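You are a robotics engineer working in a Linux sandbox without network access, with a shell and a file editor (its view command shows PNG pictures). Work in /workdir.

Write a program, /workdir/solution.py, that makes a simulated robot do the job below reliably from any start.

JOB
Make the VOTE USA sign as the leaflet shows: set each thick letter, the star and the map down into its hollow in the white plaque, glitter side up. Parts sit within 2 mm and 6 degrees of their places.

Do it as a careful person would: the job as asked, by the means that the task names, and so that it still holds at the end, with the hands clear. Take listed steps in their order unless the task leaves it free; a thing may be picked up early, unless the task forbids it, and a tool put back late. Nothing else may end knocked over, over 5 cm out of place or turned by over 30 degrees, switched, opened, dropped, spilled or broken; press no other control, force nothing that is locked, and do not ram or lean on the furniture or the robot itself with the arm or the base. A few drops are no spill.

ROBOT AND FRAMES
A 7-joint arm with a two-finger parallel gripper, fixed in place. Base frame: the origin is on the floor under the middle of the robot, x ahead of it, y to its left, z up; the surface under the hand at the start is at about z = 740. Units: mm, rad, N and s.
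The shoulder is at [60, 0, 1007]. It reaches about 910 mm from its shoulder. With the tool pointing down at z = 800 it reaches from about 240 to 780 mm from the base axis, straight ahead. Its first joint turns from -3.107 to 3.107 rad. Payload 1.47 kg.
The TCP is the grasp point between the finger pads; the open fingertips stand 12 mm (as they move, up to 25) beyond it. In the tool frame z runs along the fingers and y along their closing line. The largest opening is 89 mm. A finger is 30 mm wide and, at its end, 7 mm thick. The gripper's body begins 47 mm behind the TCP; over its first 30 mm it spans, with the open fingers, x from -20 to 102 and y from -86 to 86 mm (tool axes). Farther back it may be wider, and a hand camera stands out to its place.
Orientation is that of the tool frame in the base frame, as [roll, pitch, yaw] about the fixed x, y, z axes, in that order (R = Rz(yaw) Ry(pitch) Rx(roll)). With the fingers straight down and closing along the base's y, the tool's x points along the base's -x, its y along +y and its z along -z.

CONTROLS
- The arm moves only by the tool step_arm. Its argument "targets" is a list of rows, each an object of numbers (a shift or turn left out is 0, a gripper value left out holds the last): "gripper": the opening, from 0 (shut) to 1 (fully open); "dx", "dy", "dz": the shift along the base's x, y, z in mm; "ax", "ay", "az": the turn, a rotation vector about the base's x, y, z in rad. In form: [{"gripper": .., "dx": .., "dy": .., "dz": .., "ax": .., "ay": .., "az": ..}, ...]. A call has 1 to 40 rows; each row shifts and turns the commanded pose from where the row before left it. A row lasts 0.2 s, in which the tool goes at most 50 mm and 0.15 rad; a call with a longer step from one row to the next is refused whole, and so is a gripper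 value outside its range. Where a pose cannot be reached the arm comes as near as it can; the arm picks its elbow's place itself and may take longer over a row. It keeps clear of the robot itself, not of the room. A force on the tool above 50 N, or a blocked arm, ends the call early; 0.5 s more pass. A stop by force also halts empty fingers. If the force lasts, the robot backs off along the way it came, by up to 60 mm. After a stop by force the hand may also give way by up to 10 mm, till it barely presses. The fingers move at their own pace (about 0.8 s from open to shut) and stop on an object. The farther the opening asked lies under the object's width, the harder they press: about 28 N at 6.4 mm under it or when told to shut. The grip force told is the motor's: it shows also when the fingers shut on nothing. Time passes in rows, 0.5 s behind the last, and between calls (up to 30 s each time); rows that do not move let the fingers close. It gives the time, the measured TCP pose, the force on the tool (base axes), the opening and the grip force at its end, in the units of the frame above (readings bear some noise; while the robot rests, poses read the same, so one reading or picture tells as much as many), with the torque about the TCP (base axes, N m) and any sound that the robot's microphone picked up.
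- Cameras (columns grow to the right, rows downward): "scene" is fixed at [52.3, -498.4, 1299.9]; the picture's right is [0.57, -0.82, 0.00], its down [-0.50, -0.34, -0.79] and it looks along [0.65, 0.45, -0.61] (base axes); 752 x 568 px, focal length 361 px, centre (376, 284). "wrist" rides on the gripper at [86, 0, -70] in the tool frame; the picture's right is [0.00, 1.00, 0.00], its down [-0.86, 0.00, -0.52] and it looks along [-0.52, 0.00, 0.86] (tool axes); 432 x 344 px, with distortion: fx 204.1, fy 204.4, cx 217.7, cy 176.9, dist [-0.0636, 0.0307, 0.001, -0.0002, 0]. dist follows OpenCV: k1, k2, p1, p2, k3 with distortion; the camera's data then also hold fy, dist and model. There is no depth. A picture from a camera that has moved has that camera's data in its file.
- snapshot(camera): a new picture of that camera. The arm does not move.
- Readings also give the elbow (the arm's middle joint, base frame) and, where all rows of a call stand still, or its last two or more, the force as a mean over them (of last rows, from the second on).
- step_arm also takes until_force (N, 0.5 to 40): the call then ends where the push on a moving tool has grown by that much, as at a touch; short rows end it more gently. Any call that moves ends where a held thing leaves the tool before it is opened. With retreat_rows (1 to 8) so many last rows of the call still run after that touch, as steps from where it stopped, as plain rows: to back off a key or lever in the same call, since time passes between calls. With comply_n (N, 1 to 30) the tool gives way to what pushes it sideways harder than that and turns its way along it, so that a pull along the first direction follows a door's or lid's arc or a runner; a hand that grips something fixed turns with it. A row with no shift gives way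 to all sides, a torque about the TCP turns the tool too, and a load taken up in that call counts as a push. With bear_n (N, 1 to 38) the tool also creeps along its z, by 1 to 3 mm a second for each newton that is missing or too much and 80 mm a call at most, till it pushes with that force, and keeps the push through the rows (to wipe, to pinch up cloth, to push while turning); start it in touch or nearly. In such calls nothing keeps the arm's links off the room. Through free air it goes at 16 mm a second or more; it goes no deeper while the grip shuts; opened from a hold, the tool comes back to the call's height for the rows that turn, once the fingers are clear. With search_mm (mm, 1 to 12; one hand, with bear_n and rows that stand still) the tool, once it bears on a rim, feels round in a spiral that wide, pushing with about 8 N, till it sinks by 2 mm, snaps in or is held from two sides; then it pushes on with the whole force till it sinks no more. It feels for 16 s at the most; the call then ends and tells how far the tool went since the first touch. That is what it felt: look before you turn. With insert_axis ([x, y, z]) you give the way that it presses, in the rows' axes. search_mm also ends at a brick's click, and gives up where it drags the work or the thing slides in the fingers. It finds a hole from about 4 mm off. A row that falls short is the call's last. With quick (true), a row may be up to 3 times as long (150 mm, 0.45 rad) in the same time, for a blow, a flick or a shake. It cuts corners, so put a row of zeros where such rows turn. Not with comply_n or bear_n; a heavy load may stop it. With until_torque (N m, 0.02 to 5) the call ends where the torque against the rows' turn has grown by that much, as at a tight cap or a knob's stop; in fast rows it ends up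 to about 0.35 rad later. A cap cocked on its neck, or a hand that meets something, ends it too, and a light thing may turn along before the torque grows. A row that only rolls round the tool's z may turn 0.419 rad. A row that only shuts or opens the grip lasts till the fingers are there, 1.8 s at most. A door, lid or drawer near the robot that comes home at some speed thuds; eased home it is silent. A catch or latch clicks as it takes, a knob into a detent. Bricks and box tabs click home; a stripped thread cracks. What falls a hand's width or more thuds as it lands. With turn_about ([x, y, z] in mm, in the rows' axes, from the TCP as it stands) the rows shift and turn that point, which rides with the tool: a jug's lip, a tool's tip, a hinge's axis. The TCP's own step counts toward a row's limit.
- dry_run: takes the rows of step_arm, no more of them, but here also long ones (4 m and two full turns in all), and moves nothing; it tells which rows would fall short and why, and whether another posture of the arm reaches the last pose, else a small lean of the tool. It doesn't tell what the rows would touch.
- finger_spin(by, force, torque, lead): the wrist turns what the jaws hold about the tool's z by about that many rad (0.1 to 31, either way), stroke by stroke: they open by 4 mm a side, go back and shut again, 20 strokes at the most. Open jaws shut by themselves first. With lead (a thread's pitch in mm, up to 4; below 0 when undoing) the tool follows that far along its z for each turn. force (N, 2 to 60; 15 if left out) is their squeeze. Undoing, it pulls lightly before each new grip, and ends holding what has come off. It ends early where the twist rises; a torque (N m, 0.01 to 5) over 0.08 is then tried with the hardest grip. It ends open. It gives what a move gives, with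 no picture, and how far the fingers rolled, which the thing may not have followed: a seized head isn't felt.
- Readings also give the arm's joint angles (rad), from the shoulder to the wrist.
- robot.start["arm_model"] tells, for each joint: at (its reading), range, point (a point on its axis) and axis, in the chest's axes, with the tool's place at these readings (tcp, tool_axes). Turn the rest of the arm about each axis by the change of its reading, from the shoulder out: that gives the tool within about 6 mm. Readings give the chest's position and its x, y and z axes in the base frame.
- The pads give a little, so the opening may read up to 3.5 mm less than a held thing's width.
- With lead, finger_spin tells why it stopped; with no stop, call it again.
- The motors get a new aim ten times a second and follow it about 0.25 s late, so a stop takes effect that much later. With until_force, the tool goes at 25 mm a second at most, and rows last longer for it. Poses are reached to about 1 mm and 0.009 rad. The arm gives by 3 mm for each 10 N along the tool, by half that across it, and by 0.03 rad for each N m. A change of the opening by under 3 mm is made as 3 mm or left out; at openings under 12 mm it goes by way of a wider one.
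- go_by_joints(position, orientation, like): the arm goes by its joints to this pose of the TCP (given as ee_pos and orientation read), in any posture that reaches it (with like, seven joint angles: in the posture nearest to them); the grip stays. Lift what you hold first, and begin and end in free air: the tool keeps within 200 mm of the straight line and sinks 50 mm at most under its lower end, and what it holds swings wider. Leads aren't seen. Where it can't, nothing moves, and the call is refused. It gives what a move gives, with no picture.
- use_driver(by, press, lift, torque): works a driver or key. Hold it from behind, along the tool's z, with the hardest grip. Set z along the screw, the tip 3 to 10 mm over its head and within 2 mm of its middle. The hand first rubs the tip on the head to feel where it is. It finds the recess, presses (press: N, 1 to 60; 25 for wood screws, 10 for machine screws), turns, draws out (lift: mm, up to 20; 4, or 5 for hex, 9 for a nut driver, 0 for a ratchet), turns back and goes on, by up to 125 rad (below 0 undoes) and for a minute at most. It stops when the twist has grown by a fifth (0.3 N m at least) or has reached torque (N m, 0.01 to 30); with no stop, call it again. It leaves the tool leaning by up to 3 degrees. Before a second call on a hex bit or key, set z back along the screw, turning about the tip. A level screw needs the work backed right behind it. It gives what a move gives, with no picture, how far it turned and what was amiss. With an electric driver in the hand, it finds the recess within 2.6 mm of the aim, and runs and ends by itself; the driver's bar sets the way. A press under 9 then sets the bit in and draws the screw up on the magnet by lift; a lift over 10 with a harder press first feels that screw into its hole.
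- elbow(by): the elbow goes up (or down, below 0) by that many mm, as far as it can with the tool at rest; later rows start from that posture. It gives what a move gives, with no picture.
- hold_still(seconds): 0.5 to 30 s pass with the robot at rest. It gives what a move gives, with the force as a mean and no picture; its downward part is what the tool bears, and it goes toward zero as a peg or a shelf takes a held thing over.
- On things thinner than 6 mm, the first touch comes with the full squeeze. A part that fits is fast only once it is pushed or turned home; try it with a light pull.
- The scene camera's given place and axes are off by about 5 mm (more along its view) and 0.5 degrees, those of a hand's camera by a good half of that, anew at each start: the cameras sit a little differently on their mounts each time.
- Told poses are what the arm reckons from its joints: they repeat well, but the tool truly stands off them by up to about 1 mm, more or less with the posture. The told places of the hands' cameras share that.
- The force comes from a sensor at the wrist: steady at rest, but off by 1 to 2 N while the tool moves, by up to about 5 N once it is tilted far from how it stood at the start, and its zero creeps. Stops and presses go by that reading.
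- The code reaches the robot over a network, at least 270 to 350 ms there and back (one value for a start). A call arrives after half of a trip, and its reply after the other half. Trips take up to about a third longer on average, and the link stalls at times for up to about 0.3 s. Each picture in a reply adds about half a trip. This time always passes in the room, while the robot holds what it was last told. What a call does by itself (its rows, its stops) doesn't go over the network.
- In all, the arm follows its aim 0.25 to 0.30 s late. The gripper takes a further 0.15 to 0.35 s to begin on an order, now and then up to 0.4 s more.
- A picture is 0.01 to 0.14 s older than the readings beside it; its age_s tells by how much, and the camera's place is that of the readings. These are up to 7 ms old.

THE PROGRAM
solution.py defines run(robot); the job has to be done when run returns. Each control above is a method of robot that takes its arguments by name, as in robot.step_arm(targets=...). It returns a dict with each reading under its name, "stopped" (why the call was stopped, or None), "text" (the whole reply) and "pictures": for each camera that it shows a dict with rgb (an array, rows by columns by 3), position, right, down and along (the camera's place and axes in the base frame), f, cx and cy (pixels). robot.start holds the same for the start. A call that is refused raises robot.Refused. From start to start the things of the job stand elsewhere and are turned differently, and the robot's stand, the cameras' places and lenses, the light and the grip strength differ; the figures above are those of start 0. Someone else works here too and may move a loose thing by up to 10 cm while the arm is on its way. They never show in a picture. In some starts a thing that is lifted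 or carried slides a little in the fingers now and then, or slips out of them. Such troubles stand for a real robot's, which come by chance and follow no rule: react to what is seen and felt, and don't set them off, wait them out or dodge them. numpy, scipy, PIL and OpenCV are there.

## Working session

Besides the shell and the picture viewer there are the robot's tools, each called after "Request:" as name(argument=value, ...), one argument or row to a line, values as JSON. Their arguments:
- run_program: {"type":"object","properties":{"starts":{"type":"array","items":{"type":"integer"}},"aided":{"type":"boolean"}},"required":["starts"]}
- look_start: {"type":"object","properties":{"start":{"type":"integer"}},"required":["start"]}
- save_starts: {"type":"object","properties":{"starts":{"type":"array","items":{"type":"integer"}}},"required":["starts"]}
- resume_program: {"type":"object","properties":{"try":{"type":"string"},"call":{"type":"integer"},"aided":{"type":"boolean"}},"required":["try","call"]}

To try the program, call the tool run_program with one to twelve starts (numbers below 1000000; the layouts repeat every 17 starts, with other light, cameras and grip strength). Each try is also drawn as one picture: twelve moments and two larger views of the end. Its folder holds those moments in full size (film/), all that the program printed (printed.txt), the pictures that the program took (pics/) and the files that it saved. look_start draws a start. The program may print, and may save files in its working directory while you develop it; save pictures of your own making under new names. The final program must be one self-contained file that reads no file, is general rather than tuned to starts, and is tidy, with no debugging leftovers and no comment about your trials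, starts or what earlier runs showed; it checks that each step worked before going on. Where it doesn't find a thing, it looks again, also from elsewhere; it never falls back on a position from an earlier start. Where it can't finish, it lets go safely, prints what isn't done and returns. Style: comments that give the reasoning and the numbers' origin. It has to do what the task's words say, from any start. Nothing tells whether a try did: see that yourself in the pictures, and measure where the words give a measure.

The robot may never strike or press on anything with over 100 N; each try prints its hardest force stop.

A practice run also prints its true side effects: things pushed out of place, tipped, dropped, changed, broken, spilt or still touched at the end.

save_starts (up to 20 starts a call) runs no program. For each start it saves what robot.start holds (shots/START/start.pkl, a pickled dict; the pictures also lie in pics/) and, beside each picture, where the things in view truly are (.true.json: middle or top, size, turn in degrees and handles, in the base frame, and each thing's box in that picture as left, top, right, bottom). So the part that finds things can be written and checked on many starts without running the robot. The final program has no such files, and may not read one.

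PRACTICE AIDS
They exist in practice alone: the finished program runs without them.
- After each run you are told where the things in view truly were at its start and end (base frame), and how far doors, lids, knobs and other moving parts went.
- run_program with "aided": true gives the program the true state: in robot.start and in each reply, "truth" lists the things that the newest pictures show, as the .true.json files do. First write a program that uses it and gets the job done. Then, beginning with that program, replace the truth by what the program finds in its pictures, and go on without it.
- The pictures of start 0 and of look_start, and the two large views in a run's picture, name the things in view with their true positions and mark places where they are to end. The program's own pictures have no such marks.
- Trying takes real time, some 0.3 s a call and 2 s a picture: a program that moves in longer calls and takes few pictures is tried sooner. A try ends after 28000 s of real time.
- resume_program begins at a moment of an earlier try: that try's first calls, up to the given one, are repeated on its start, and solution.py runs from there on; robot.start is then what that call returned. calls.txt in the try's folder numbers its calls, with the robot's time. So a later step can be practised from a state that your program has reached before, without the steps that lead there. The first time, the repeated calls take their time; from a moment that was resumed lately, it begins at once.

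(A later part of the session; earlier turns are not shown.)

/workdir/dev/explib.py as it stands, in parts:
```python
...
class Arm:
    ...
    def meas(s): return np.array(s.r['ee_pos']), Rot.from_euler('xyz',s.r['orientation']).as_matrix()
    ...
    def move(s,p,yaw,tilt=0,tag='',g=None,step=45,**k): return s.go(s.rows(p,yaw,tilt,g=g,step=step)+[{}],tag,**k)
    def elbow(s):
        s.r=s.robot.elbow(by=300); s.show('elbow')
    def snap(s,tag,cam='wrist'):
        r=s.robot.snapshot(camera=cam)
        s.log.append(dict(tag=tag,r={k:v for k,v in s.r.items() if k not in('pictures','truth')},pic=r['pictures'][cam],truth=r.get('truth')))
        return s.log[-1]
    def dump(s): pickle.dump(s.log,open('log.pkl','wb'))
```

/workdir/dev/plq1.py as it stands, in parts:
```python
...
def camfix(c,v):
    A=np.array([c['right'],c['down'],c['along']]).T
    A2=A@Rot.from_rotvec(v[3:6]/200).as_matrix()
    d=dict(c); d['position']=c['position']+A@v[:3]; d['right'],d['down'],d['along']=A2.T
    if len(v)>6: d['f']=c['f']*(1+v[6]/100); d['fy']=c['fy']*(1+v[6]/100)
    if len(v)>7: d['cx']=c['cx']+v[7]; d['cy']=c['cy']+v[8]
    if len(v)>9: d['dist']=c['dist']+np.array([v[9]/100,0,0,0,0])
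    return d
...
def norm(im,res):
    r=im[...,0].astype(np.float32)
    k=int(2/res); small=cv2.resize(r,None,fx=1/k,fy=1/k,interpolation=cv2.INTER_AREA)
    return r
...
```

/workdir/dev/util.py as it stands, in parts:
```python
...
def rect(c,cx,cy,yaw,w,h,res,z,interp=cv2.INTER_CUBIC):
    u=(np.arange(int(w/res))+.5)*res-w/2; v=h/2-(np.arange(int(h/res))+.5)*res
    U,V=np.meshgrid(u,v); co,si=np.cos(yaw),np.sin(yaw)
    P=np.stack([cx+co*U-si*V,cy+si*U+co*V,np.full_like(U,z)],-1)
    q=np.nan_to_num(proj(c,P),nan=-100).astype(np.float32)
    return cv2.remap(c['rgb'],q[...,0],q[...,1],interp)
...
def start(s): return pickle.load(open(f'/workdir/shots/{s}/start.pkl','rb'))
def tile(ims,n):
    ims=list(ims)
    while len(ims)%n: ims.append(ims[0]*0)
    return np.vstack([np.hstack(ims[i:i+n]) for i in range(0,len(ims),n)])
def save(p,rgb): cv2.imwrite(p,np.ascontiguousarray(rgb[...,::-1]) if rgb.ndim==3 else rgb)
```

View /workdir/dev/a.png

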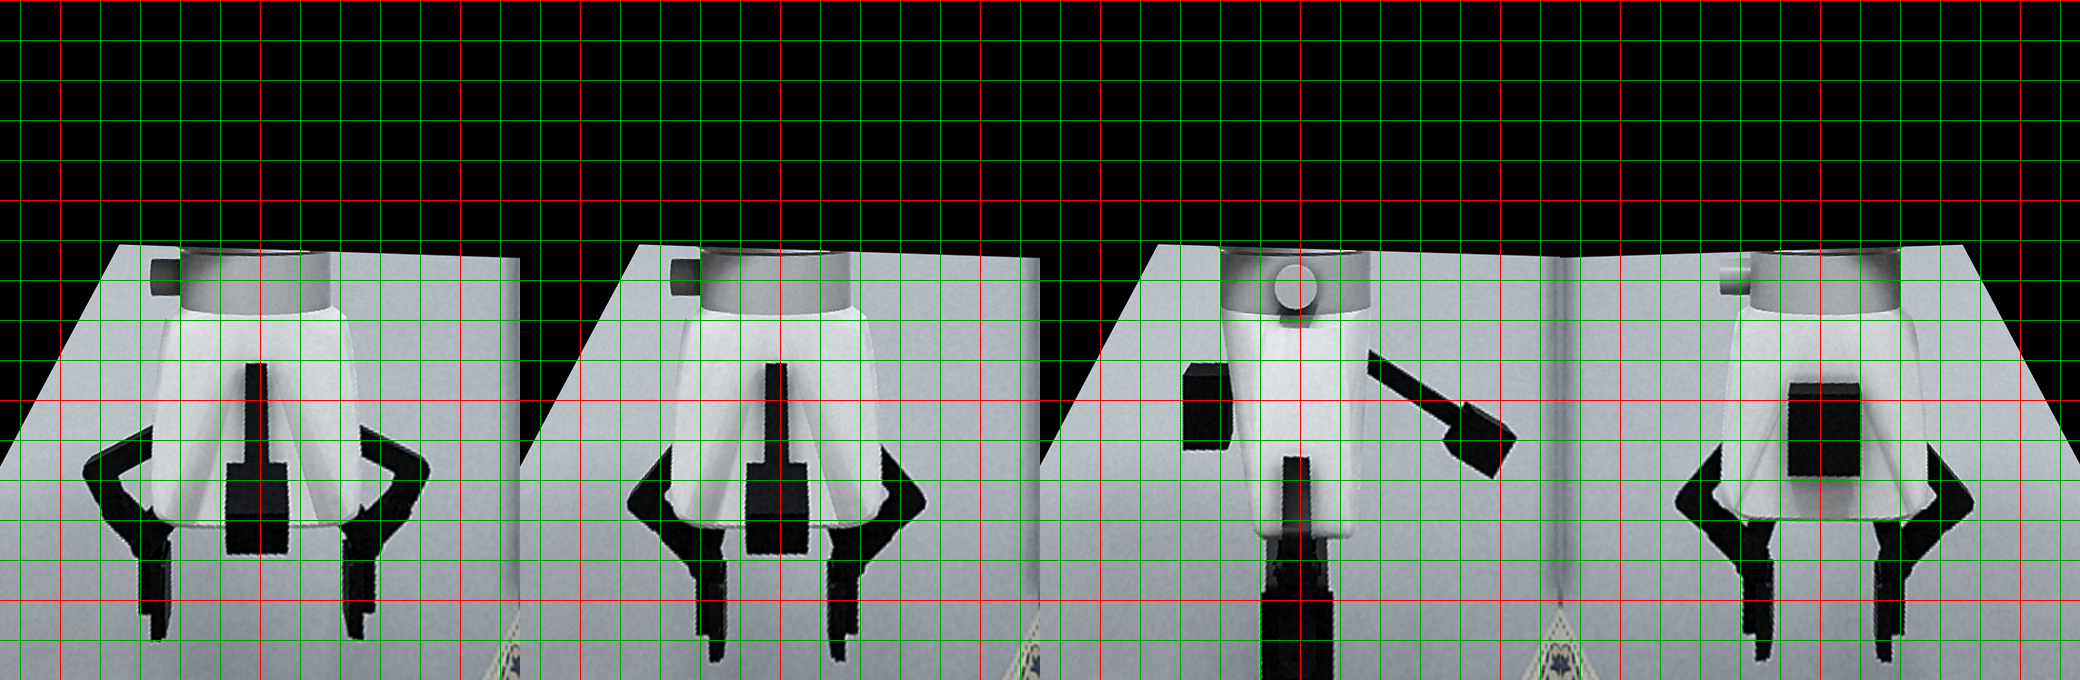

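```bash
cd /workdir; cat > dev/e4.py <<'E'
def run(robot):
    a=Arm(robot)
    a.move([400,-100,1000],-np.pi*.5,tag='m1'); a.snap('w')
    a.move([420,-100,1050],-np.pi,tag='m1'); a.snap('w')
    a.move([420,-350,1050],-np.pi,tag='m1'); a.snap('w')
    a.move([420,-350,1050],0,tag='m1'); a.snap('w')
    a.move([420,-420,900],0,tag='m1'); a.snap('w')
    a.move([420,-500,900],0,tag='side',step=3,until_force=2); a.p=a.meas()[0]; a.snap('w')
    a.move([420,-420,900],0,tag='m1')
    a.move([590,-440,900],0,tag='m1'); a.snap('w')
    a.move([690,-440,900],0,tag='back',step=3,until_force=2); a.p=a.meas()[0]; a.snap('w');a.snap('s','scene')
    a.move([420,-420,900],0,tag='m1')
    a.dump()
E
cat dev/explib.py dev/e4.py > solution.py
```

```text
(no output)
```

Request:
run_program(
  starts=[46],
  aided=true,
)

```text
start 46: the program ran to its end; ended at 39 s after 19 calls; force stops 0; side effects: none; picture: runs/007_start46/film.png
truly, at the start (base frame, mm): sign plaque middle [446.0, -69.0, 749.0], turned -90.0 degrees; thick v letter middle [339.0, -343.0, 748.0], turned 59.0 degrees; thick o letter middle [361.0, -261.0, 748.0], turned -165.0 degrees; thick t letter middle [484.0, -393.0, 748.0], turned -119.0 degrees; thick e letter middle [507.0, -290.0, 748.0], turned -60.0 degrees; thick u letter middle [409.0, -344.0, 748.0], turned -88.0 degrees; thick s letter middle [321.0, -434.0, 748.0], turned 74.0 degrees; thick a letter middle [400.0, -437.0, 748.0], turned 139.0 degrees; thick red star middle [502.0, -474.0, 748.0], turned 33.0 degrees; thick glitter map inlay middle [323.0, -12.0, 748.0], turned 57.0 degrees; thumb nut middle [340.0, 241.0, 746.0], turned -90.0 degrees; clamp frame middle [455.0, 290.0, 757.0], turned -88.0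 degrees; frame rest middle [455.0, 290.0, 746.0], turned -90.0 degrees; thumb nut middle [320.0, 299.0, 746.0], turned -90.0 degrees; thumb nut middle [340.0, 357.0, 746.0], turned -90.0 degrees; sign leaflet middle [651.0, -145.0, 873.0], turned -90.0 degrees
truly, at the end (base frame, mm): sign plaque middle [446.0, -69.0, 749.0], turned -90.0 degrees; thick v letter middle [339.0, -343.0, 748.0], turned 59.0 degrees; thick o letter middle [361.0, -261.0, 748.0], turned -165.0 degrees; thick t letter middle [484.0, -393.0, 748.0], turned -119.0 degrees; thick e letter middle [507.0, -290.0, 748.0], turned -60.0 degrees; thick u letter middle [409.0, -344.0, 748.0], turned -88.0 degrees; thick s letter middle [321.0, -434.0, 748.0], turned 74.0 degrees; thick a letter middle [400.0, -437.0, 748.0], turned 139.0 degrees; thick red star middle [502.0, -474.0, 748.0], turned 33.0 degrees; thick glitter map inlay middle [323.0, -12.0, 748.0], turned 57.0 degrees; sign leaflet middle [651.0, -145.0, 873.0], turned -90.0 degrees
6 -0.002  -0.0006] j [-0.25, -0.365, -0.019, 2.169, -0.009, 1.333, 2.876] F [0.0, -0.3, 0.0] open 88.8 0.1 None ["joints allow a turn about the tool's z of: [0.175, -6.283]"]
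m1 t 14.8 p [ 418.6 -351.7 1049. ] err [-1.4 -1.7 -1. ] [-0.0016 -0.002  -0.0006] j [-0.461, 0.079, -0.33, 1.717, 0.026, 1.346, 2.346] F [-0.3, 0.1, -0.1] open 88.8 0.1 None ["joints allow a turn about the tool's z of: [0.698, -5.411]"]
m1 t 20.9 p [ 418.4 -351.4 1048.8] err [-1.6 -1.4 -1.2] [ 0.0016 -0.003   0.004 ] j [-0.541, 0.077, -0.248, 1.717, 0.024, 1.347, -0.798] F [-0.1, -0.3, 0.0] open 88.8 0.1 None ["joints allow a turn about the tool's z of: [3.84, -2.269]"]
m1 t 23.4 p [ 418.5 -421.6  898.4] err [-1.5 -1.6 -1.6] [ 0.0036 -0.003   0.002 ] j [-0.625, 0.353, -0.276, 1.801, 0.117, 1.004, -0.948] F [-0.4, -0.1, 0.0] open 88.8 0.0 None ["joints allow a turn about the tool's z of: [4.538, -2.269]"]
side t 28.0 p [ 419.  -463.5  899.1] err [-1.  36.5 -0.9] [-0.0016 -0.005   0.002 ] j [-0.682, 0.461, -0.278, 1.642, 0.145, 1.054, -1.005] F [-0.1, 0.2, 0.1] open 88.8 0.1 stopped in row 16: the force on the tool changed by as much as was asked; the commanded pose now lies on the row's line, as far along as the tool got ["joints allow a turn about the tool's z of: [4.538, -2.269]", "stopped in row 16: the force on the tool changed by as much as was asked; the commanded pose now lies on the row's line, as far along as the tool got"]
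m1 t 29.7 p [ 420.3 -419.6  899.7] err [ 0.3  0.4 -0.3] [ 0.0016 -0.005   0.003 ] j [-0.62, 0.349, -0.274, 1.803, 0.115, 1.004, -0.942] F [-0.3, 0.0, -0.1] open 88.8 0.0 None ["joints allow a turn about the tool's z of: [4.538, -2.269]"]
m1 t 31.6 p [ 589.6 -439.7  898.8] err [-0.4  0.3 -1.2] [ 0.0036 -0.002   0.002 ] j [-0.599, 0.899, -0.195, 0.913, 0.161, 1.342, -0.761] F [0.0, -0.2, -0.3] open 88.8 0.1 None ["joints allow a turn about the tool's z of: [4.014, -2.443]"]
back t 35.2 p [ 618.  -439.1  899.3] err [-72.    0.9  -0.7] [ 0.0016 -0.004   0.004 ] j [-0.634, 1.169, -0.166, 0.417, 0.157, 1.557, -0.703] F [0.2, 0.1, 0.2] open 88.8 0.1 None ['out of reach, approached as far as the arm can: row 11 (row 11: the arm is stretched; short by 4.0 mm and 0.0 rad)', "joints allow a turn about the tool's z of: [3.84, -2.443]"]
m1 t 38.6 p [ 419.7 -420.3  900.4] err [-0.3 -0.3  0.4] [ 0.0016 -0.006   0.002 ] j [-0.541, 0.358, -0.365, 1.801, 0.154, 1.009, -0.97] F [-0.1, 0.0, 0.2] open 88.8 0.1 None ["joints allow a turn about the tool's z of: [4.538, -2.269]"]
```

```bash
cd /workdir/dev; cut -c1-260 ../runs/007_start46/printed.txt | grep -E "^(side|back)"; python3 -c "
from plq1 import *
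L=pickle.load(open('../runs/007_start46/log.pkl','rb'))
cal=np.array([0.329,1.432,-5.227,-0.285,0.059,0.399])
ims=[]
for l in L[:4]+L[6:7]+L[-1:]:
    c=camfix(l['pic'],cal) if l['tag']=='w' else l['pic']
    im=rect(c,500,-200,-np.pi/2,900,700,1.25,739.3).copy()
    im[:,40::80]//=2; im[40::80]//=2
    ims.append(im)
save('a.png',tile(ims,3))
"
```

```text
side t 28.0 p [ 419.  -463.5  899.1] err [-1.  36.5 -0.9] [-0.0016 -0.005   0.002 ] j [-0.682, 0.461, -0.278, 1.642, 0.145, 1.054, -1.005] F [-0.1, 0.2, 0.1] open 88.8 0.1 stopped in row 16: the force on the tool changed by as much as was asked; the commanded 
back t 35.2 p [ 618.  -439.1  899.3] err [-72.    0.9  -0.7] [ 0.0016 -0.004   0.004 ] j [-0.634, 1.169, -0.166, 0.417, 0.157, 1.557, -0.703] F [0.2, 0.1, 0.2] open 88.8 0.1 None ['out of reach, approached as far as the arm can: row 11 (row 11: the arm is stre
```

View /workdir/dev/a.png

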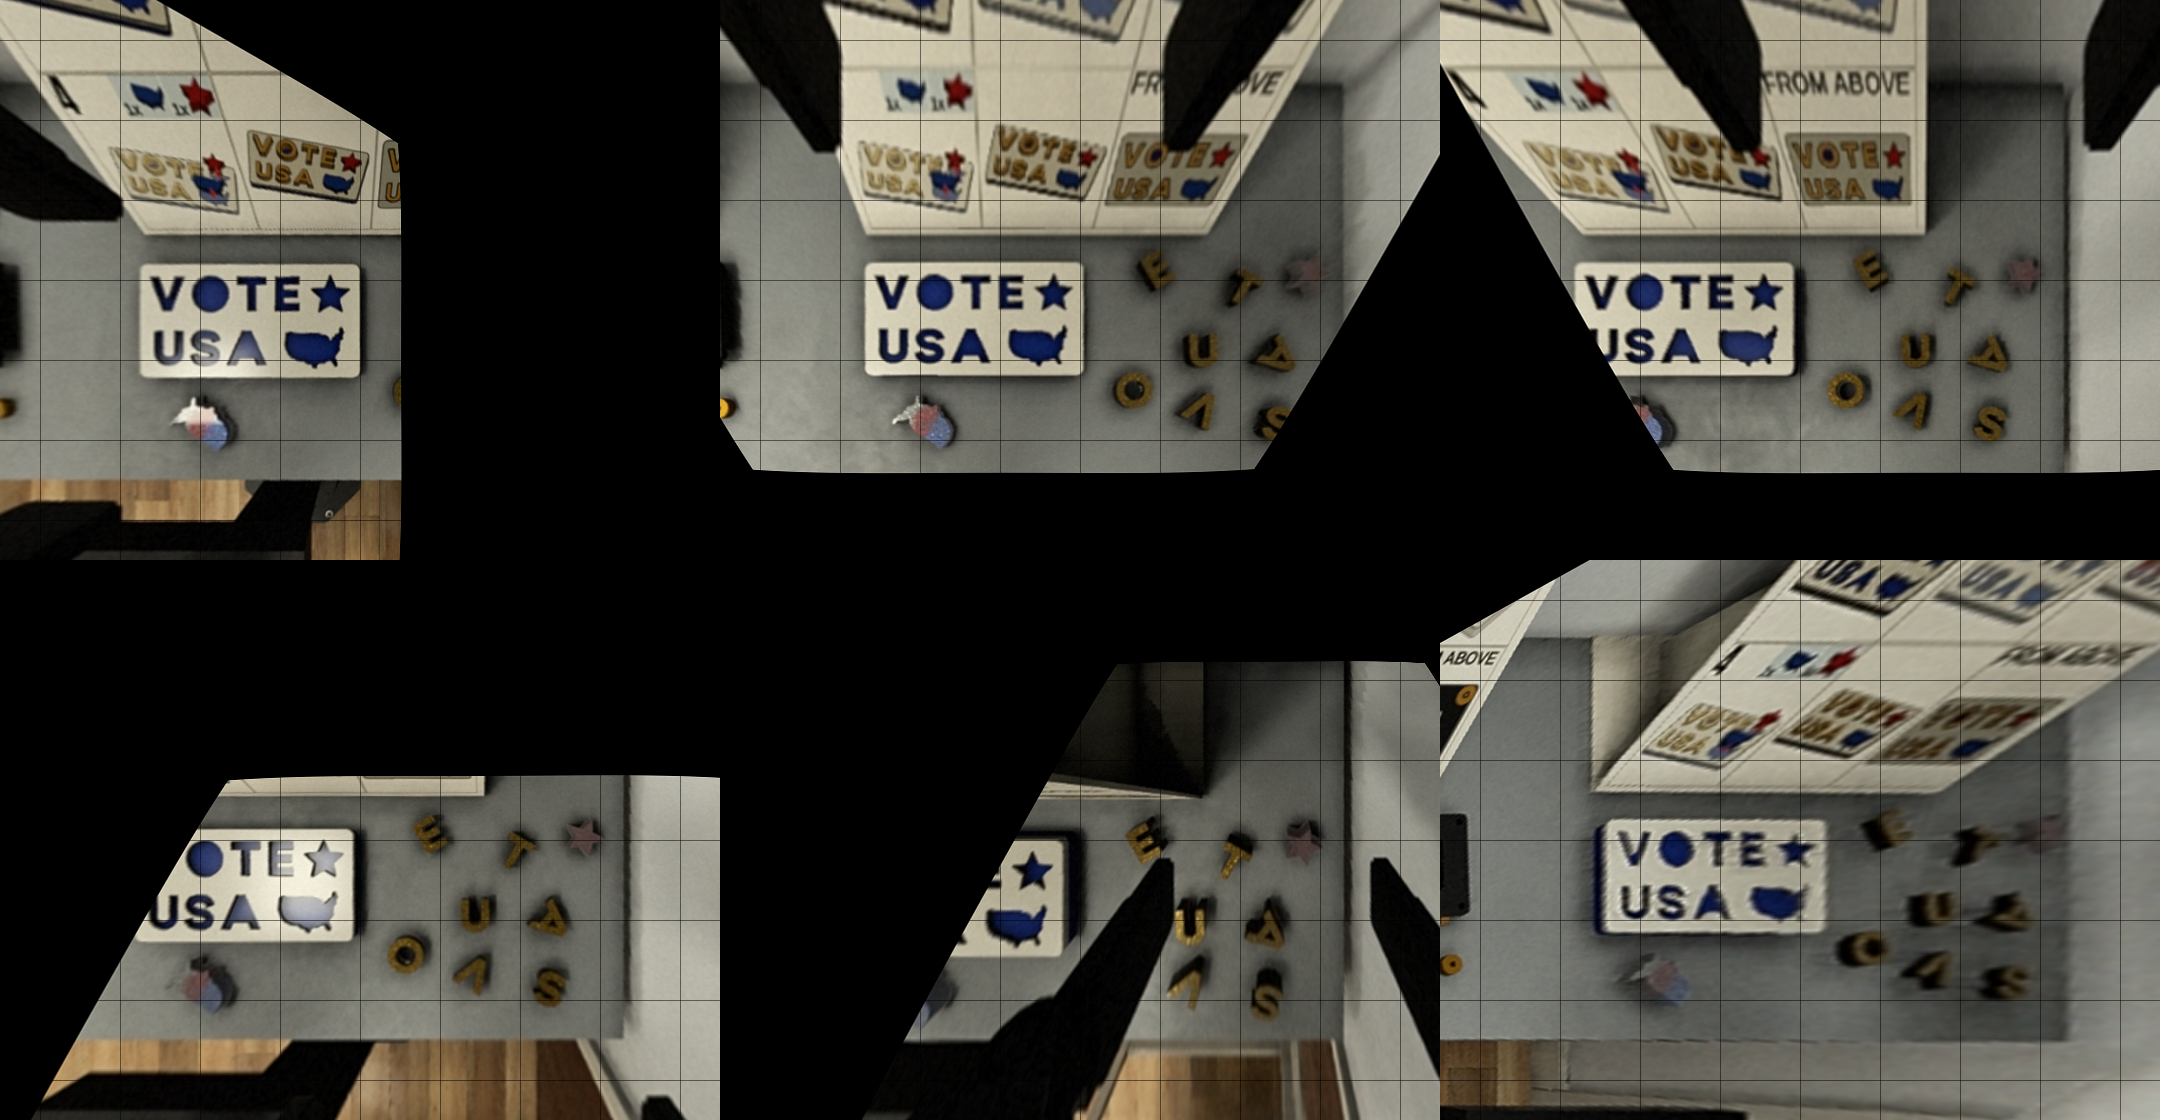

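```bash
cd /workdir; cat > dev/e5.py <<'E'
def run(robot):
    a=Arm(robot); a.show=lambda tag:None
    T={t['name']:t for t in robot.start['truth']}
    a.log.append(dict(tag='start',pic=robot.start['pictures']['scene'],truth=robot.start['truth']))
    c=np.array(T['sign plaque']['centre'][:2])
    d=c-[60,0]; az=np.arctan2(d[1],d[0]); u=d/np.linalg.norm(d)
    p=np.r_[c-u*30,1040]
    sg=np.sign(robot.start['joint angles'][6])
    a.move(p,az-sg*2.5); a.elbow()
    for j in (2.5,1.25,0,-1.25,-2.5):
        a.move(p,az-sg*j); a.snap('high')
    for j,z,t in ((-1.57,880,0),(-1.57,860,.5),(0,880,0),(1.57,860,.5),(1.57,880,0)):
        a.move(np.r_[c-u*30,z],az-sg*j,t); a.snap('low')
    a.snap('scene','scene')
    if robot.start['ee_pos'][1]>360:
        def go(**k):
            r=robot.step_arm(targets=[k,{}]); print(k,r['ee_pos'],r['orientation'])
        for ax in ('dx','dy'):
            for s in (.2,.2,.2,.2,.2,.2,-.2,-.2,-.2,-.2,-.2,-.2,.5,.5,-.5,-.5): go(**{ax:s})
        for s in (-1,-1,-1,-1,-2,-2,1,1,1,2): go(dz=s)
        for s in (.004,.004,.004,-.004,-.004,-.004): go(az=s)
    a.dump()
E
cat dev/explib.py dev/e5.py > solution.py
```

```text
(no output)
```

Request:
run_program(
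  starts=[0,1,2,3,4,5,6,7,8],
  aided=true,
)

```text
start 0: the program ran to its end; ended at 98 s after 71 calls; force stops 0; side effects: none; picture: runs/008_start0/film.png
truly, at the start (base frame, mm): sign plaque middle [398.0, 309.0, 749.0], turned -52.0 degrees; thick v letter middle [659.0, -3.0, 748.0], turned -31.0 degrees; thick o letter middle [530.0, 152.0, 748.0], turned 130.0 degrees; thick t letter middle [591.0, 190.0, 748.0], turned 27.0 degrees; thick e letter middle [551.0, -65.0, 748.0], turned -162.0 degrees; thick u letter middle [783.0, 148.0, 748.0], turned -157.0 degrees; thick s letter middle [668.0, 120.0, 748.0], turned -48.0 degrees; thick a letter middle [376.0, 149.0, 748.0], turned 105.0 degrees; thick red star middle [443.0, 60.0, 748.0], turned 103.0 degrees; thick glitter map inlay middle [566.0, 54.0, 748.0], turned -50.0 degrees; sign leaflet middle [602.0, 382.0, 873.0], turned -45.0 degrees; clamp frame middle [152.0, 562.0, 757.0], turned -43.0 degrees
truly, at the end (base frame, mm): sign plaque middle [398.0, 309.0, 749.0], turned -52.0 degrees; thick v letter middle [659.0, -3.0, 748.0], turned -31.0 degrees; thick o letter middle [530.0, 152.0, 748.0], turned 130.0 degrees; thick t letter middle [591.0, 190.0, 748.0], turned 27.0 degrees; thick e letter middle [551.0, -65.0, 748.0], turned -162.0 degrees; thick u letter middle [783.0, 148.0, 748.0], turned -157.0 degrees; thick s letter middle [668.0, 120.0, 748.0], turned -48.0 degrees; thick a letter middle [376.0, 149.0, 748.0], turned 105.0 degrees; thick red star middle [443.0, 60.0, 748.0], turned 103.0 degrees; thick glitter map inlay middle [566.0, 54.0, 748.0], turned -50.0 degrees; sign leaflet middle [602.0, 382.0, 873.0], turned -45.0 degrees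; clamp frame middle [152.0, 562.0, 757.0], turned -43.0 degrees
 288.8, 879.9] [3.139, -0.004, 2.309]
{'dx': 0.2} [376.9, 288.8, 879.9] [3.139, -0.004, 2.309]
{'dx': -0.2} [376.9, 288.8, 879.9] [3.139, -0.004, 2.309]
{'dx': -0.2} [376.9, 288.8, 879.9] [3.139, -0.004, 2.309]
{'dx': -0.2} [376.9, 288.8, 879.9] [3.139, -0.004, 2.309]
{'dx': -0.2} [376.9, 288.8, 879.9] [3.139, -0.004, 2.309]
{'dx': -0.2} [376.9, 288.8, 879.9] [3.139, -0.004, 2.309]
{'dx': -0.2} [375.5, 289.1, 880.1] [3.139, -0.004, 2.309]
{'dx': 0.5} [377.1, 288.8, 880.0] [3.139, -0.004, 2.309]
{'dx': 0.5} [377.0, 288.8, 880.0] [3.139, -0.004, 2.309]
{'dx': -0.5} [377.0, 288.8, 880.0] [3.139, -0.004, 2.309]
{'dx': -0.5} [375.4, 289.2, 880.0] [3.139, -0.004, 2.309]
{'dy': 0.2} [375.5, 289.1, 880.0] [3.139, -0.004, 2.309]
{'dy': 0.2} [375.5, 289.1, 880.0] [3.139, -0.004, 2.309]
{'dy': 0.2} [376.1, 289.6, 880.2] [3.139, -0.004, 2.309]
{'dy': 0.2} [376.0, 289.6, 880.2] [3.139, -0.004, 2.309]
{'dy': 0.2} [376.0, 289.6, 880.2] [3.139, -0.004, 2.309]
{'dy': 0.2} [375.7, 290.2, 880.2] [3.139, -0.004, 2.309]
{'dy': -0.2} [375.7, 290.3, 880.2] [3.139, -0.004, 2.309]
{'dy': -0.2} [376.3, 289.4, 880.2] [3.139, -0.004, 2.309]
{'dy': -0.2} [376.2, 289.5, 880.2] [3.139, -0.004, 2.309]
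{'dy': -0.2} [376.2, 289.5, 880.2] [3.139, -0.004, 2.309]
{'dy': -0.2} [376.2, 289.5, 880.2] [3.139, -0.004, 2.309]
{'dy': -0.2} [375.5, 288.9, 880.2] [3.139, -0.004, 2.309]
{'dy': 0.5} [375.5, 288.9, 880.2] [3.139, -0.004, 2.309]
{'dy': 0.5} [376.3, 289.4, 880.1] [3.139, -0.004, 2.309]
{'dy': -0.5} [376.2, 289.4, 880.1] [3.139, -0.004, 2.309]
{'dy': -0.5} [375.4, 288.8, 880.0] [3.139, -0.004, 2.309]
{'dz': -1} [375.5, 288.9, 878.9] [3.141, -0.004, 2.309]
{'dz': -1} [375.4, 289.0, 878.2] [3.141, -0.004, 2.309]
{'dz': -1} [375.4, 288.9, 877.0] [3.141, -0.004, 2.309]
{'dz': -1} [375.3, 288.9, 876.1] [3.141, -0.004, 2.309]
{'dz': -2} [375.7, 289.0, 873.9] [3.141, -0.004, 2.309]
{'dz': -2} [375.4, 289.1, 872.0] [3.141, -0.004, 2.309]
{'dz': 1} [375.5, 289.2, 872.1] [3.139, -0.004, 2.309]
{'dz': 1} [375.6, 289.4, 873.3] [3.139, -0.004, 2.309]
{'dz': 1} [375.8, 289.0, 874.4] [3.139, -0.004, 2.309]
{'dz': 2} [375.8, 289.2, 876.8] [3.139, -0.004, 2.309]
{'az': 0.004} [375.8, 289.2, 876.7] [3.14, -0.003, 2.318]
{'az': 0.004} [375.8, 289.2, 876.8] [3.14, -0.003, 2.318]
{'az': 0.004} [375.8, 289.2, 876.8] [3.14, -0.003, 2.326]
{'az': -0.004} [375.8, 289.2, 876.8] [3.14, -0.003, 2.318]
{'az': -0.004} [375.8, 289.2, 876.8] [3.14, -0.003, 2.318]
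{'az': -0.004} [375.8, 289.2, 876.8] [3.14, -0.003, 2.318]

start 1: the program ran to its end; ended at 37 s after 23 calls; force stops 0; side effects: none; picture: runs/008_start1/film.png
truly, at the start (base frame, mm): sign plaque middle [480.0, 309.0, 749.0], turned -47.0 degrees; thick v letter middle [547.0, 81.0, 748.0], turned 54.0 degrees; thick o letter middle [657.0, -28.0, 748.0], turned -129.0 degrees; thick e letter middle [411.0, 125.0, 748.0], turned 26.0 degrees; thick u letter middle [646.0, -104.0, 748.0], turned 44.0 degrees; thick s letter middle [731.0, 15.0, 748.0], turned -61.0 degrees; thick a letter middle [482.0, 138.0, 748.0], turned 146.0 degrees; thick red star middle [796.0, 140.0, 748.0], turned 85.0 degrees; thick glitter map inlay middle [650.0, 150.0, 748.0], turned -25.0 degrees; thumb nut middle [176.0, 446.0, 746.0], turned -45.0 degrees; thumb nut middle [121.0, 473.0, 746.0], turned -45.0 degrees; clamp frame middle [223.0, 562.0, 757.0], turned -43.0 degrees; frame rest middle [223.0, 562.0, 746.0], turned -45.0 degrees; thumb nut middle [94.0, 528.0, 746.0], turned -45.0 degrees; thumb nut middle [39.0, 555.0, 746.0], turned -45.0 degrees
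truly, at the end (base frame, mm): sign plaque middle [480.0, 309.0, 749.0], turned -47.0 degrees; thick v letter middle [547.0, 81.0, 748.0], turned 54.0 degrees; thick o letter middle [657.0, -28.0, 748.0], turned -129.0 degrees; thick e letter middle [411.0, 125.0, 748.0], turned 26.0 degrees; thick u letter middle [646.0, -104.0, 748.0], turned 44.0 degrees; thick s letter middle [731.0, 15.0, 748.0], turned -61.0 degrees; thick a letter middle [482.0, 138.0, 748.0], turned 146.0 degrees; thick red star middle [796.0, 140.0, 748.0], turned 85.0 degrees; thick glitter map inlay middle [650.0, 150.0, 748.0], turned -25.0 degrees; sign leaflet middle [672.0, 382.0, 873.0], turned -45.0 degrees; thumb nut middle [176.0, 446.0, 746.0], turned -45.0 degrees; clamp frame middle [223.0, 562.0, 757.0], turned -43.0 degrees; frame rest middle [223.0, 562.0, 746.0], turned -45.0 degrees; thumb nut middle [121.0, 473.0, 746.0], turned -45.0 degrees

start 2: the program ran to its end; ended at 34 s after 23 calls; force stops 0; side effects: none; picture: runs/008_start2/film.png
truly, at the start (base frame, mm): sign plaque middle [338.0, 474.0, 749.0], turned 117.0 degrees; thick v letter middle [818.0, 245.0, 748.0], turned -177.0 degrees; thick o letter middle [582.0, 44.0, 748.0], turned -161.0 degrees; thick t letter middle [747.0, 132.0, 748.0], turned -59.0 degrees; thick e letter middle [678.0, 100.0, 748.0], turned -44.0 degrees; thick u letter middle [466.0, 143.0, 748.0], turned 19.0 degrees; thick s letter middle [534.0, 288.0, 748.0], turned -17.0 degrees; thick a letter middle [396.0, 269.0, 748.0], turned 25.0 degrees; thick red star middle [660.0, 195.0, 748.0], turned 165.0 degrees; thick glitter map inlay middle [586.0, 146.0, 748.0], turned -46.0 degrees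; sign leaflet middle [629.0, 499.0, 873.0], turned -45.0 degrees; thumb nut middle [141.0, 552.0, 746.0], turned -45.0 degrees
truly, at the end (base frame, mm): sign plaque middle [338.0, 474.0, 749.0], turned 117.0 degrees; thick v letter middle [818.0, 245.0, 748.0], turned -177.0 degrees; thick o letter middle [582.0, 44.0, 748.0], turned -161.0 degrees; thick t letter middle [747.0, 132.0, 748.0], turned -59.0 degrees; thick e letter middle [678.0, 100.0, 748.0], turned -44.0 degrees; thick s letter middle [534.0, 288.0, 748.0], turned -17.0 degrees; thick a letter middle [396.0, 269.0, 748.0], turned 25.0 degrees; thick red star middle [660.0, 195.0, 748.0], turned 165.0 degrees; thick glitter map inlay middle [586.0, 146.0, 748.0], turned -46.0 degrees; thumb nut middle [141.0, 552.0, 746.0], turned -45.0 degrees; clamp frame middle [188.0, 668.0, 757.0], turned -43.0 degrees; frame rest middle [188.0, 668.0, 746.0], turned -45.0 degrees; thumb nut middle [86.0, 579.0, 746.0], turned -45.0 degrees; sign leaflet middle [629.0, 499.0, 873.0], turned -45.0 degrees; thumb nut middle [59.0, 634.0, 746.0], turned -45.0 degrees

start 3: the program ran to its end; ended at 38 s after 23 calls; force stops 0; side effects: none; picture: runs/008_start3/film.png
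truly, at the start (base frame, mm): sign plaque middle [327.0, 485.0, 749.0], turned -49.0 degrees; thick v letter middle [679.0, 193.0, 748.0], turned -15.0 degrees; thick o letter middle [506.0, 266.0, 748.0], turned -40.0 degrees; thick t letter middle [260.0, 381.0, 748.0], turned -168.0 degrees; thick e letter middle [552.0, 123.0, 748.0], turned 128.0 degrees; thick u letter middle [549.0, 326.0, 748.0], turned 12.0 degrees; thick s letter middle [459.0, 350.0, 748.0], turned 9.0 degrees; thick a letter middle [416.0, 256.0, 748.0], turned 3.0 degrees; thick glitter map inlay middle [572.0, 214.0, 748.0], turned -53.0 degrees
truly, at the end (base frame, mm): sign plaque middle [327.0, 485.0, 749.0], turned -49.0 degrees; thick v letter middle [679.0, 193.0, 748.0], turned -15.0 degrees; thick o letter middle [506.0, 266.0, 748.0], turned -40.0 degrees; thick t letter middle [260.0, 381.0, 748.0], turned -168.0 degrees; thick e letter middle [552.0, 123.0, 748.0], turned 128.0 degrees; thick u letter middle [549.0, 326.0, 748.0], turned 12.0 degrees; thick s letter middle [459.0, 350.0, 748.0], turned 9.0 degrees; thick a letter middle [416.0, 256.0, 748.0], turned 3.0 degrees; thick glitter map inlay middle [572.0, 214.0, 748.0], turned -53.0 degrees; sign leaflet middle [604.0, 518.0, 873.0], turned -47.0 degrees; clamp frame middle [117.0, 739.0, 757.0], turned -43.0 degrees

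start 4: the program ran to its end; ended at 38 s after 23 calls; force stops 0; side effects: none; picture: runs/008_start4/film.png
truly, at the start (base frame, mm): sign plaque middle [294.0, 409.0, 749.0], turned -45.0 degrees; thick v letter middle [652.0, 171.0, 748.0], turned -132.0 degrees; thick o letter middle [364.0, 129.0, 748.0], turned -69.0 degrees; thick t letter middle [404.0, 227.0, 748.0], turned 68.0 degrees; thick e letter middle [503.0, 67.0, 748.0], turned -146.0 degrees; thick u letter middle [537.0, 233.0, 748.0], turned -34.0 degrees; thick s letter middle [169.0, 339.0, 748.0], turned -62.0 degrees; thick a letter middle [282.0, 230.0, 748.0], turned -19.0 degrees; thick red star middle [727.0, 290.0, 748.0], turned 73.0 degrees; thick glitter map inlay middle [497.0, 162.0, 748.0], turned -40.0 degrees
truly, at the end (base frame, mm): sign plaque middle [294.0, 409.0, 749.0], turned -45.0 degrees; thick v letter middle [652.0, 171.0, 748.0], turned -132.0 degrees; thick o letter middle [364.0, 129.0, 748.0], turned -69.0 degrees; thick t letter middle [404.0, 227.0, 748.0], turned 68.0 degrees; thick e letter middle [503.0, 67.0, 748.0], turned -146.0 degrees; thick u letter middle [537.0, 233.0, 748.0], turned -34.0 degrees; thick s letter middle [169.0, 339.0, 748.0], turned -62.0 degrees; thick a letter middle [282.0, 230.0, 748.0], turned -19.0 degrees; thick red star middle [727.0, 290.0, 748.0], turned 73.0 degrees; thick glitter map inlay middle [497.0, 162.0, 748.0], turned -40.0 degrees; sign leaflet middle [432.0, 531.0, 873.0], turned -46.0 degrees; thumb nut middle [-1.0, 552.0, 746.0], turned -45.0 degrees; clamp frame middle [46.0, 668.0, 757.0], turned -43.0 degrees; frame rest middle [46.0, 668.0, 746.0], turned -45.0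 degrees; thumb nut middle [-56.0, 579.0, 746.0], turned -45.0 degrees

start 5: the program ran to its end; ended at 31 s after 23 calls; force stops 0; side effects: none; picture: runs/008_start5/film.png
truly, at the start (base frame, mm): sign plaque middle [178.0, 378.0, 749.0], turned -53.0 degrees; thick v letter middle [553.0, 123.0, 748.0], turned -68.0 degrees; thick o letter middle [470.0, 169.0, 748.0], turned -128.0 degrees; thick t letter middle [659.0, 260.0, 748.0], turned -70.0 degrees; thick e letter middle [680.0, 343.0, 748.0], turned -150.0 degrees; thick u letter middle [386.0, 326.0, 748.0], turned 37.0 degrees; thick s letter middle [641.0, 176.0, 748.0], turned -139.0 degrees; thick a letter middle [431.0, 284.0, 748.0], turned -132.0 degrees; thick red star middle [443.0, 81.0, 748.0], turned -117.0 degrees; thick glitter map inlay middle [386.0, 199.0, 748.0], turned -40.0 degrees
truly, at the end (base frame, mm): sign plaque middle [178.0, 378.0, 749.0], turned -53.0 degrees; thick v letter middle [553.0, 123.0, 748.0], turned -68.0 degrees; thick o letter middle [470.0, 169.0, 748.0], turned -128.0 degrees; thick t letter middle [659.0, 260.0, 748.0], turned -70.0 degrees; thick e letter middle [680.0, 343.0, 748.0], turned -150.0 degrees; thick u letter middle [386.0, 326.0, 748.0], turned 37.0 degrees; thick s letter middle [641.0, 176.0, 748.0], turned -139.0 degrees; thick a letter middle [431.0, 284.0, 748.0], turned -132.0 degrees; thick red star middle [443.0, 81.0, 748.0], turned -117.0 degrees; thick glitter map inlay middle [386.0, 199.0, 748.0], turned -40.0 degrees; sign leaflet middle [447.0, 509.0, 873.0], turned -44.0 degrees; thumb nut middle [-1.0, 552.0, 746.0], turned -45.0 degrees; thumb nut middle [-56.0, 579.0, 746.0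], turned -45.0 degrees; clamp frame middle [46.0, 668.0, 757.0], turned -43.0 degrees; frame rest middle [46.0, 668.0, 746.0], turned -45.0 degrees

start 6: the program ran to its end; ended at 35 s after 23 calls; force stops 0; side effects: none; picture: runs/008_start6/film.png
truly, at the start (base frame, mm): sign plaque middle [413.0, 354.0, 749.0], turned 37.0 degrees; thick v letter middle [534.0, 233.0, 748.0], turned -107.0 degrees; thick o letter middle [728.0, 18.0, 748.0], turned -73.0 degrees; thick t letter middle [615.0, 166.0, 748.0], turned -148.0 degrees; thick e letter middle [589.0, 87.0, 748.0], turned 10.0 degrees; thick u letter middle [596.0, 272.0, 748.0], turned 161.0 degrees; thick s letter middle [839.0, 165.0, 748.0], turned 125.0 degrees; thick a letter middle [464.0, 153.0, 748.0], turned 164.0 degrees; thick red star middle [769.0, 143.0, 748.0], turned -50.0 degrees; thick glitter map inlay middle [686.0, 127.0, 748.0], turned -56.0 degrees; sign leaflet middle [708.0, 418.0, 873.0], turned -45.0 degrees
truly, at the end (base frame, mm): sign plaque middle [413.0, 354.0, 749.0], turned 37.0 degrees; thick v letter middle [534.0, 233.0, 748.0], turned -107.0 degrees; thick o letter middle [728.0, 18.0, 748.0], turned -73.0 degrees; thick t letter middle [615.0, 166.0, 748.0], turned -148.0 degrees; thick e letter middle [589.0, 87.0, 748.0], turned 10.0 degrees; thick u letter middle [596.0, 272.0, 748.0], turned 161.0 degrees; thick s letter middle [839.0, 165.0, 748.0], turned 125.0 degrees; thick a letter middle [464.0, 153.0, 748.0], turned 164.0 degrees; thick red star middle [769.0, 143.0, 748.0], turned -50.0 degrees; thick glitter map inlay middle [686.0, 127.0, 748.0], turned -56.0 degrees; thumb nut middle [212.0, 481.0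, 746.0], turned -45.0 degrees; clamp frame middle [258.0, 597.0, 757.0], turned -43.0 degrees; thumb nut middle [156.0, 508.0, 746.0], turned -45.0 degrees; sign leaflet middle [708.0, 418.0, 873.0], turned -45.0 degrees; frame rest middle [258.0, 597.0, 746.0], turned -45.0 degrees; thumb nut middle [130.0, 564.0, 746.0], turned -45.0 degrees

start 7: the program ran to its end; ended at 34 s after 23 calls; force stops 0; side effects: none; picture: runs/008_start7/film.png
truly, at the start (base frame, mm): sign plaque middle [387.0, 344.0, 749.0], turned -45.0 degrees; thick v letter middle [630.0, -45.0, 748.0], turned 49.0 degrees; thick o letter middle [500.0, 6.0, 748.0], turned -70.0 degrees; thick t letter middle [615.0, 141.0, 748.0], turned 34.0 degrees; thick e letter middle [563.0, -70.0, 748.0], turned -70.0 degrees; thick u letter middle [804.0, 148.0, 748.0], turned 6.0 degrees; thick s letter middle [376.0, 132.0, 748.0], turned -25.0 degrees; thick a letter middle [525.0, 203.0, 748.0], turned -36.0 degrees; thick red star middle [656.0, 16.0, 748.0], turned 136.0 degrees; thick glitter map inlay middle [569.0, 60.0, 748.0], turned -53.0 degrees; sign leaflet middle [602.0, 382.0, 873.0], turned -45.0 degrees; clamp frame middle [152.0, 562.0, 757.0], turned -43.0 degrees
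truly, at the end (base frame, mm): sign plaque middle [387.0, 344.0, 749.0], turned -45.0 degrees; thick v letter middle [630.0, -45.0, 748.0], turned 49.0 degrees; thick o letter middle [500.0, 6.0, 748.0], turned -70.0 degrees; thick t letter middle [615.0, 141.0, 748.0], turned 34.0 degrees; thick e letter middle [563.0, -70.0, 748.0], turned -70.0 degrees; thick u letter middle [804.0, 148.0, 748.0], turned 6.0 degrees; thick s letter middle [376.0, 132.0, 748.0], turned -25.0 degrees; thick a letter middle [525.0, 203.0, 748.0], turned -36.0 degrees; thick red star middle [656.0, 16.0, 748.0], turned 136.0 degrees; thick glitter map inlay middle [569.0, 60.0, 748.0], turned -53.0 degrees; sign leaflet middle [602.0, 382.0, 873.0], turned -45.0 degrees; clamp frame middle [152.0, 562.0, 757.0], turned -43.0 degrees

start 8: the program ran to its end; ended at 36 s after 23 calls; force stops 0; side effects: none; picture: runs/008_start8/film.png
truly, at the start (base frame, mm): sign plaque middle [302.0, 364.0, 749.0], turned 141.0 degrees; thick v letter middle [649.0, 25.0, 748.0], turned 74.0 degrees; thick o letter middle [515.0, 171.0, 748.0], turned -22.0 degrees; thick t letter middle [722.0, 91.0, 748.0], turned 131.0 degrees; thick e letter middle [580.0, -37.0, 748.0], turned -41.0 degrees; thick u letter middle [653.0, 157.0, 748.0], turned 20.0 degrees; thick s letter middle [481.0, 29.0, 748.0], turned -109.0 degrees; thick a letter middle [272.0, 184.0, 748.0], turned -163.0 degrees; thick red star middle [402.0, 189.0, 748.0], turned 82.0 degrees; thick glitter map inlay middle [568.0, 72.0, 748.0], turned -138.0 degrees; sign leaflet middle [551.0, 411.0, 873.0], turned -45.0 degrees
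truly, at the end (base frame, mm): sign plaque middle [302.0, 364.0, 749.0], turned 141.0 degrees; thick v letter middle [649.0, 25.0, 748.0], turned 74.0 degrees; thick o letter middle [515.0, 171.0, 748.0], turned -22.0 degrees; thick t letter middle [722.0, 91.0, 748.0], turned 131.0 degrees; thick e letter middle [580.0, -37.0, 748.0], turned -41.0 degrees; thick u letter middle [653.0, 157.0, 748.0], turned 20.0 degrees; thick s letter middle [481.0, 29.0, 748.0], turned -109.0 degrees; thick a letter middle [272.0, 184.0, 748.0], turned -163.0 degrees; thick red star middle [402.0, 189.0, 748.0], turned 82.0 degrees; thick glitter map inlay middle [568.0, 72.0, 748.0], turned -138.0 degrees; thumb nut middle [105.0, 446.0, 746.0], turned -45.0 degrees; sign leaflet middle [551.0, 411.0, 873.0], turned -45.0 degrees; clamp frame middle [152.0, 562.0, 757.0], turned -43.0 degrees; frame rest middle [152.0, 562.0, 746.0], turned -45.0 degrees
```

```bash
cd /workdir; cat runs/008_start0/printed.txt | tr -d "'{}" | paste - - 
```

```text
dx: 0.2 [375.3, 289.0, 880.1] [3.139, -0.004, 2.309]	dx: 0.2 [377.0, 288.7, 879.9] [3.139, -0.004, 2.309]
dx: 0.2 [376.9, 288.8, 879.9] [3.139, -0.004, 2.309]	dx: 0.2 [376.9, 288.8, 879.9] [3.139, -0.004, 2.309]
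dx: 0.2 [376.9, 288.8, 879.9] [3.139, -0.004, 2.309]	dx: 0.2 [376.9, 288.8, 879.9] [3.139, -0.004, 2.309]
dx: -0.2 [376.9, 288.8, 879.9] [3.139, -0.004, 2.309]	dx: -0.2 [376.9, 288.8, 879.9] [3.139, -0.004, 2.309]
dx: -0.2 [376.9, 288.8, 879.9] [3.139, -0.004, 2.309]	dx: -0.2 [376.9, 288.8, 879.9] [3.139, -0.004, 2.309]
dx: -0.2 [376.9, 288.8, 879.9] [3.139, -0.004, 2.309]	dx: -0.2 [375.5, 289.1, 880.1] [3.139, -0.004, 2.309]
dx: 0.5 [377.1, 288.8, 880.0] [3.139, -0.004, 2.309]	dx: 0.5 [377.0, 288.8, 880.0] [3.139, -0.004, 2.309]
dx: -0.5 [377.0, 288.8, 880.0] [3.139, -0.004, 2.309]	dx: -0.5 [375.4, 289.2, 880.0] [3.139, -0.004, 2.309]
dy: 0.2 [375.5, 289.1, 880.0] [3.139, -0.004, 2.309]	dy: 0.2 [375.5, 289.1, 880.0] [3.139, -0.004, 2.309]
dy: 0.2 [376.1, 289.6, 880.2] [3.139, -0.004, 2.309]	dy: 0.2 [376.0, 289.6, 880.2] [3.139, -0.004, 2.309]
dy: 0.2 [376.0, 289.6, 880.2] [3.139, -0.004, 2.309]	dy: 0.2 [375.7, 290.2, 880.2] [3.139, -0.004, 2.309]
dy: -0.2 [375.7, 290.3, 880.2] [3.139, -0.004, 2.309]	dy: -0.2 [376.3, 289.4, 880.2] [3.139, -0.004, 2.309]
dy: -0.2 [376.2, 289.5, 880.2] [3.139, -0.004, 2.309]	dy: -0.2 [376.2, 289.5, 880.2] [3.139, -0.004, 2.309]
dy: -0.2 [376.2, 289.5, 880.2] [3.139, -0.004, 2.309]	dy: -0.2 [375.5, 288.9, 880.2] [3.139, -0.004, 2.309]
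dy: 0.5 [375.5, 288.9, 880.2] [3.139, -0.004, 2.309]	dy: 0.5 [376.3, 289.4, 880.1] [3.139, -0.004, 2.309]
dy: -0.5 [376.2, 289.4, 880.1] [3.139, -0.004, 2.309]	dy: -0.5 [375.4, 288.8, 880.0] [3.139, -0.004, 2.309]
dz: -1 [375.5, 288.9, 878.9] [3.141, -0.004, 2.309]	dz: -1 [375.4, 289.0, 878.2] [3.141, -0.004, 2.309]
dz: -1 [375.4, 288.9, 877.0] [3.141, -0.004, 2.309]	dz: -1 [375.3, 288.9, 876.1] [3.141, -0.004, 2.309]
dz: -2 [375.7, 289.0, 873.9] [3.141, -0.004, 2.309]	dz: -2 [375.4, 289.1, 872.0] [3.141, -0.004, 2.309]
dz: 1 [375.5, 289.2, 872.1] [3.139, -0.004, 2.309]	dz: 1 [375.6, 289.4, 873.3] [3.139, -0.004, 2.309]
dz: 1 [375.8, 289.0, 874.4] [3.139, -0.004, 2.309]	dz: 2 [375.8, 289.2, 876.8] [3.139, -0.004, 2.309]
az: 0.004 [375.8, 289.2, 876.7] [3.14, -0.003, 2.318]	az: 0.004 [375.8, 289.2, 876.8] [3.14, -0.003, 2.318]
az: 0.004 [375.8, 289.2, 876.8] [3.14, -0.003, 2.326]	az: -0.004 [375.8, 289.2, 876.8] [3.14, -0.003, 2.318]
az: -0.004 [375.8, 289.2, 876.8] [3.14, -0.003, 2.318]	az: -0.004 [375.8, 289.2, 876.8] [3.14, -0.003, 2.318]
```

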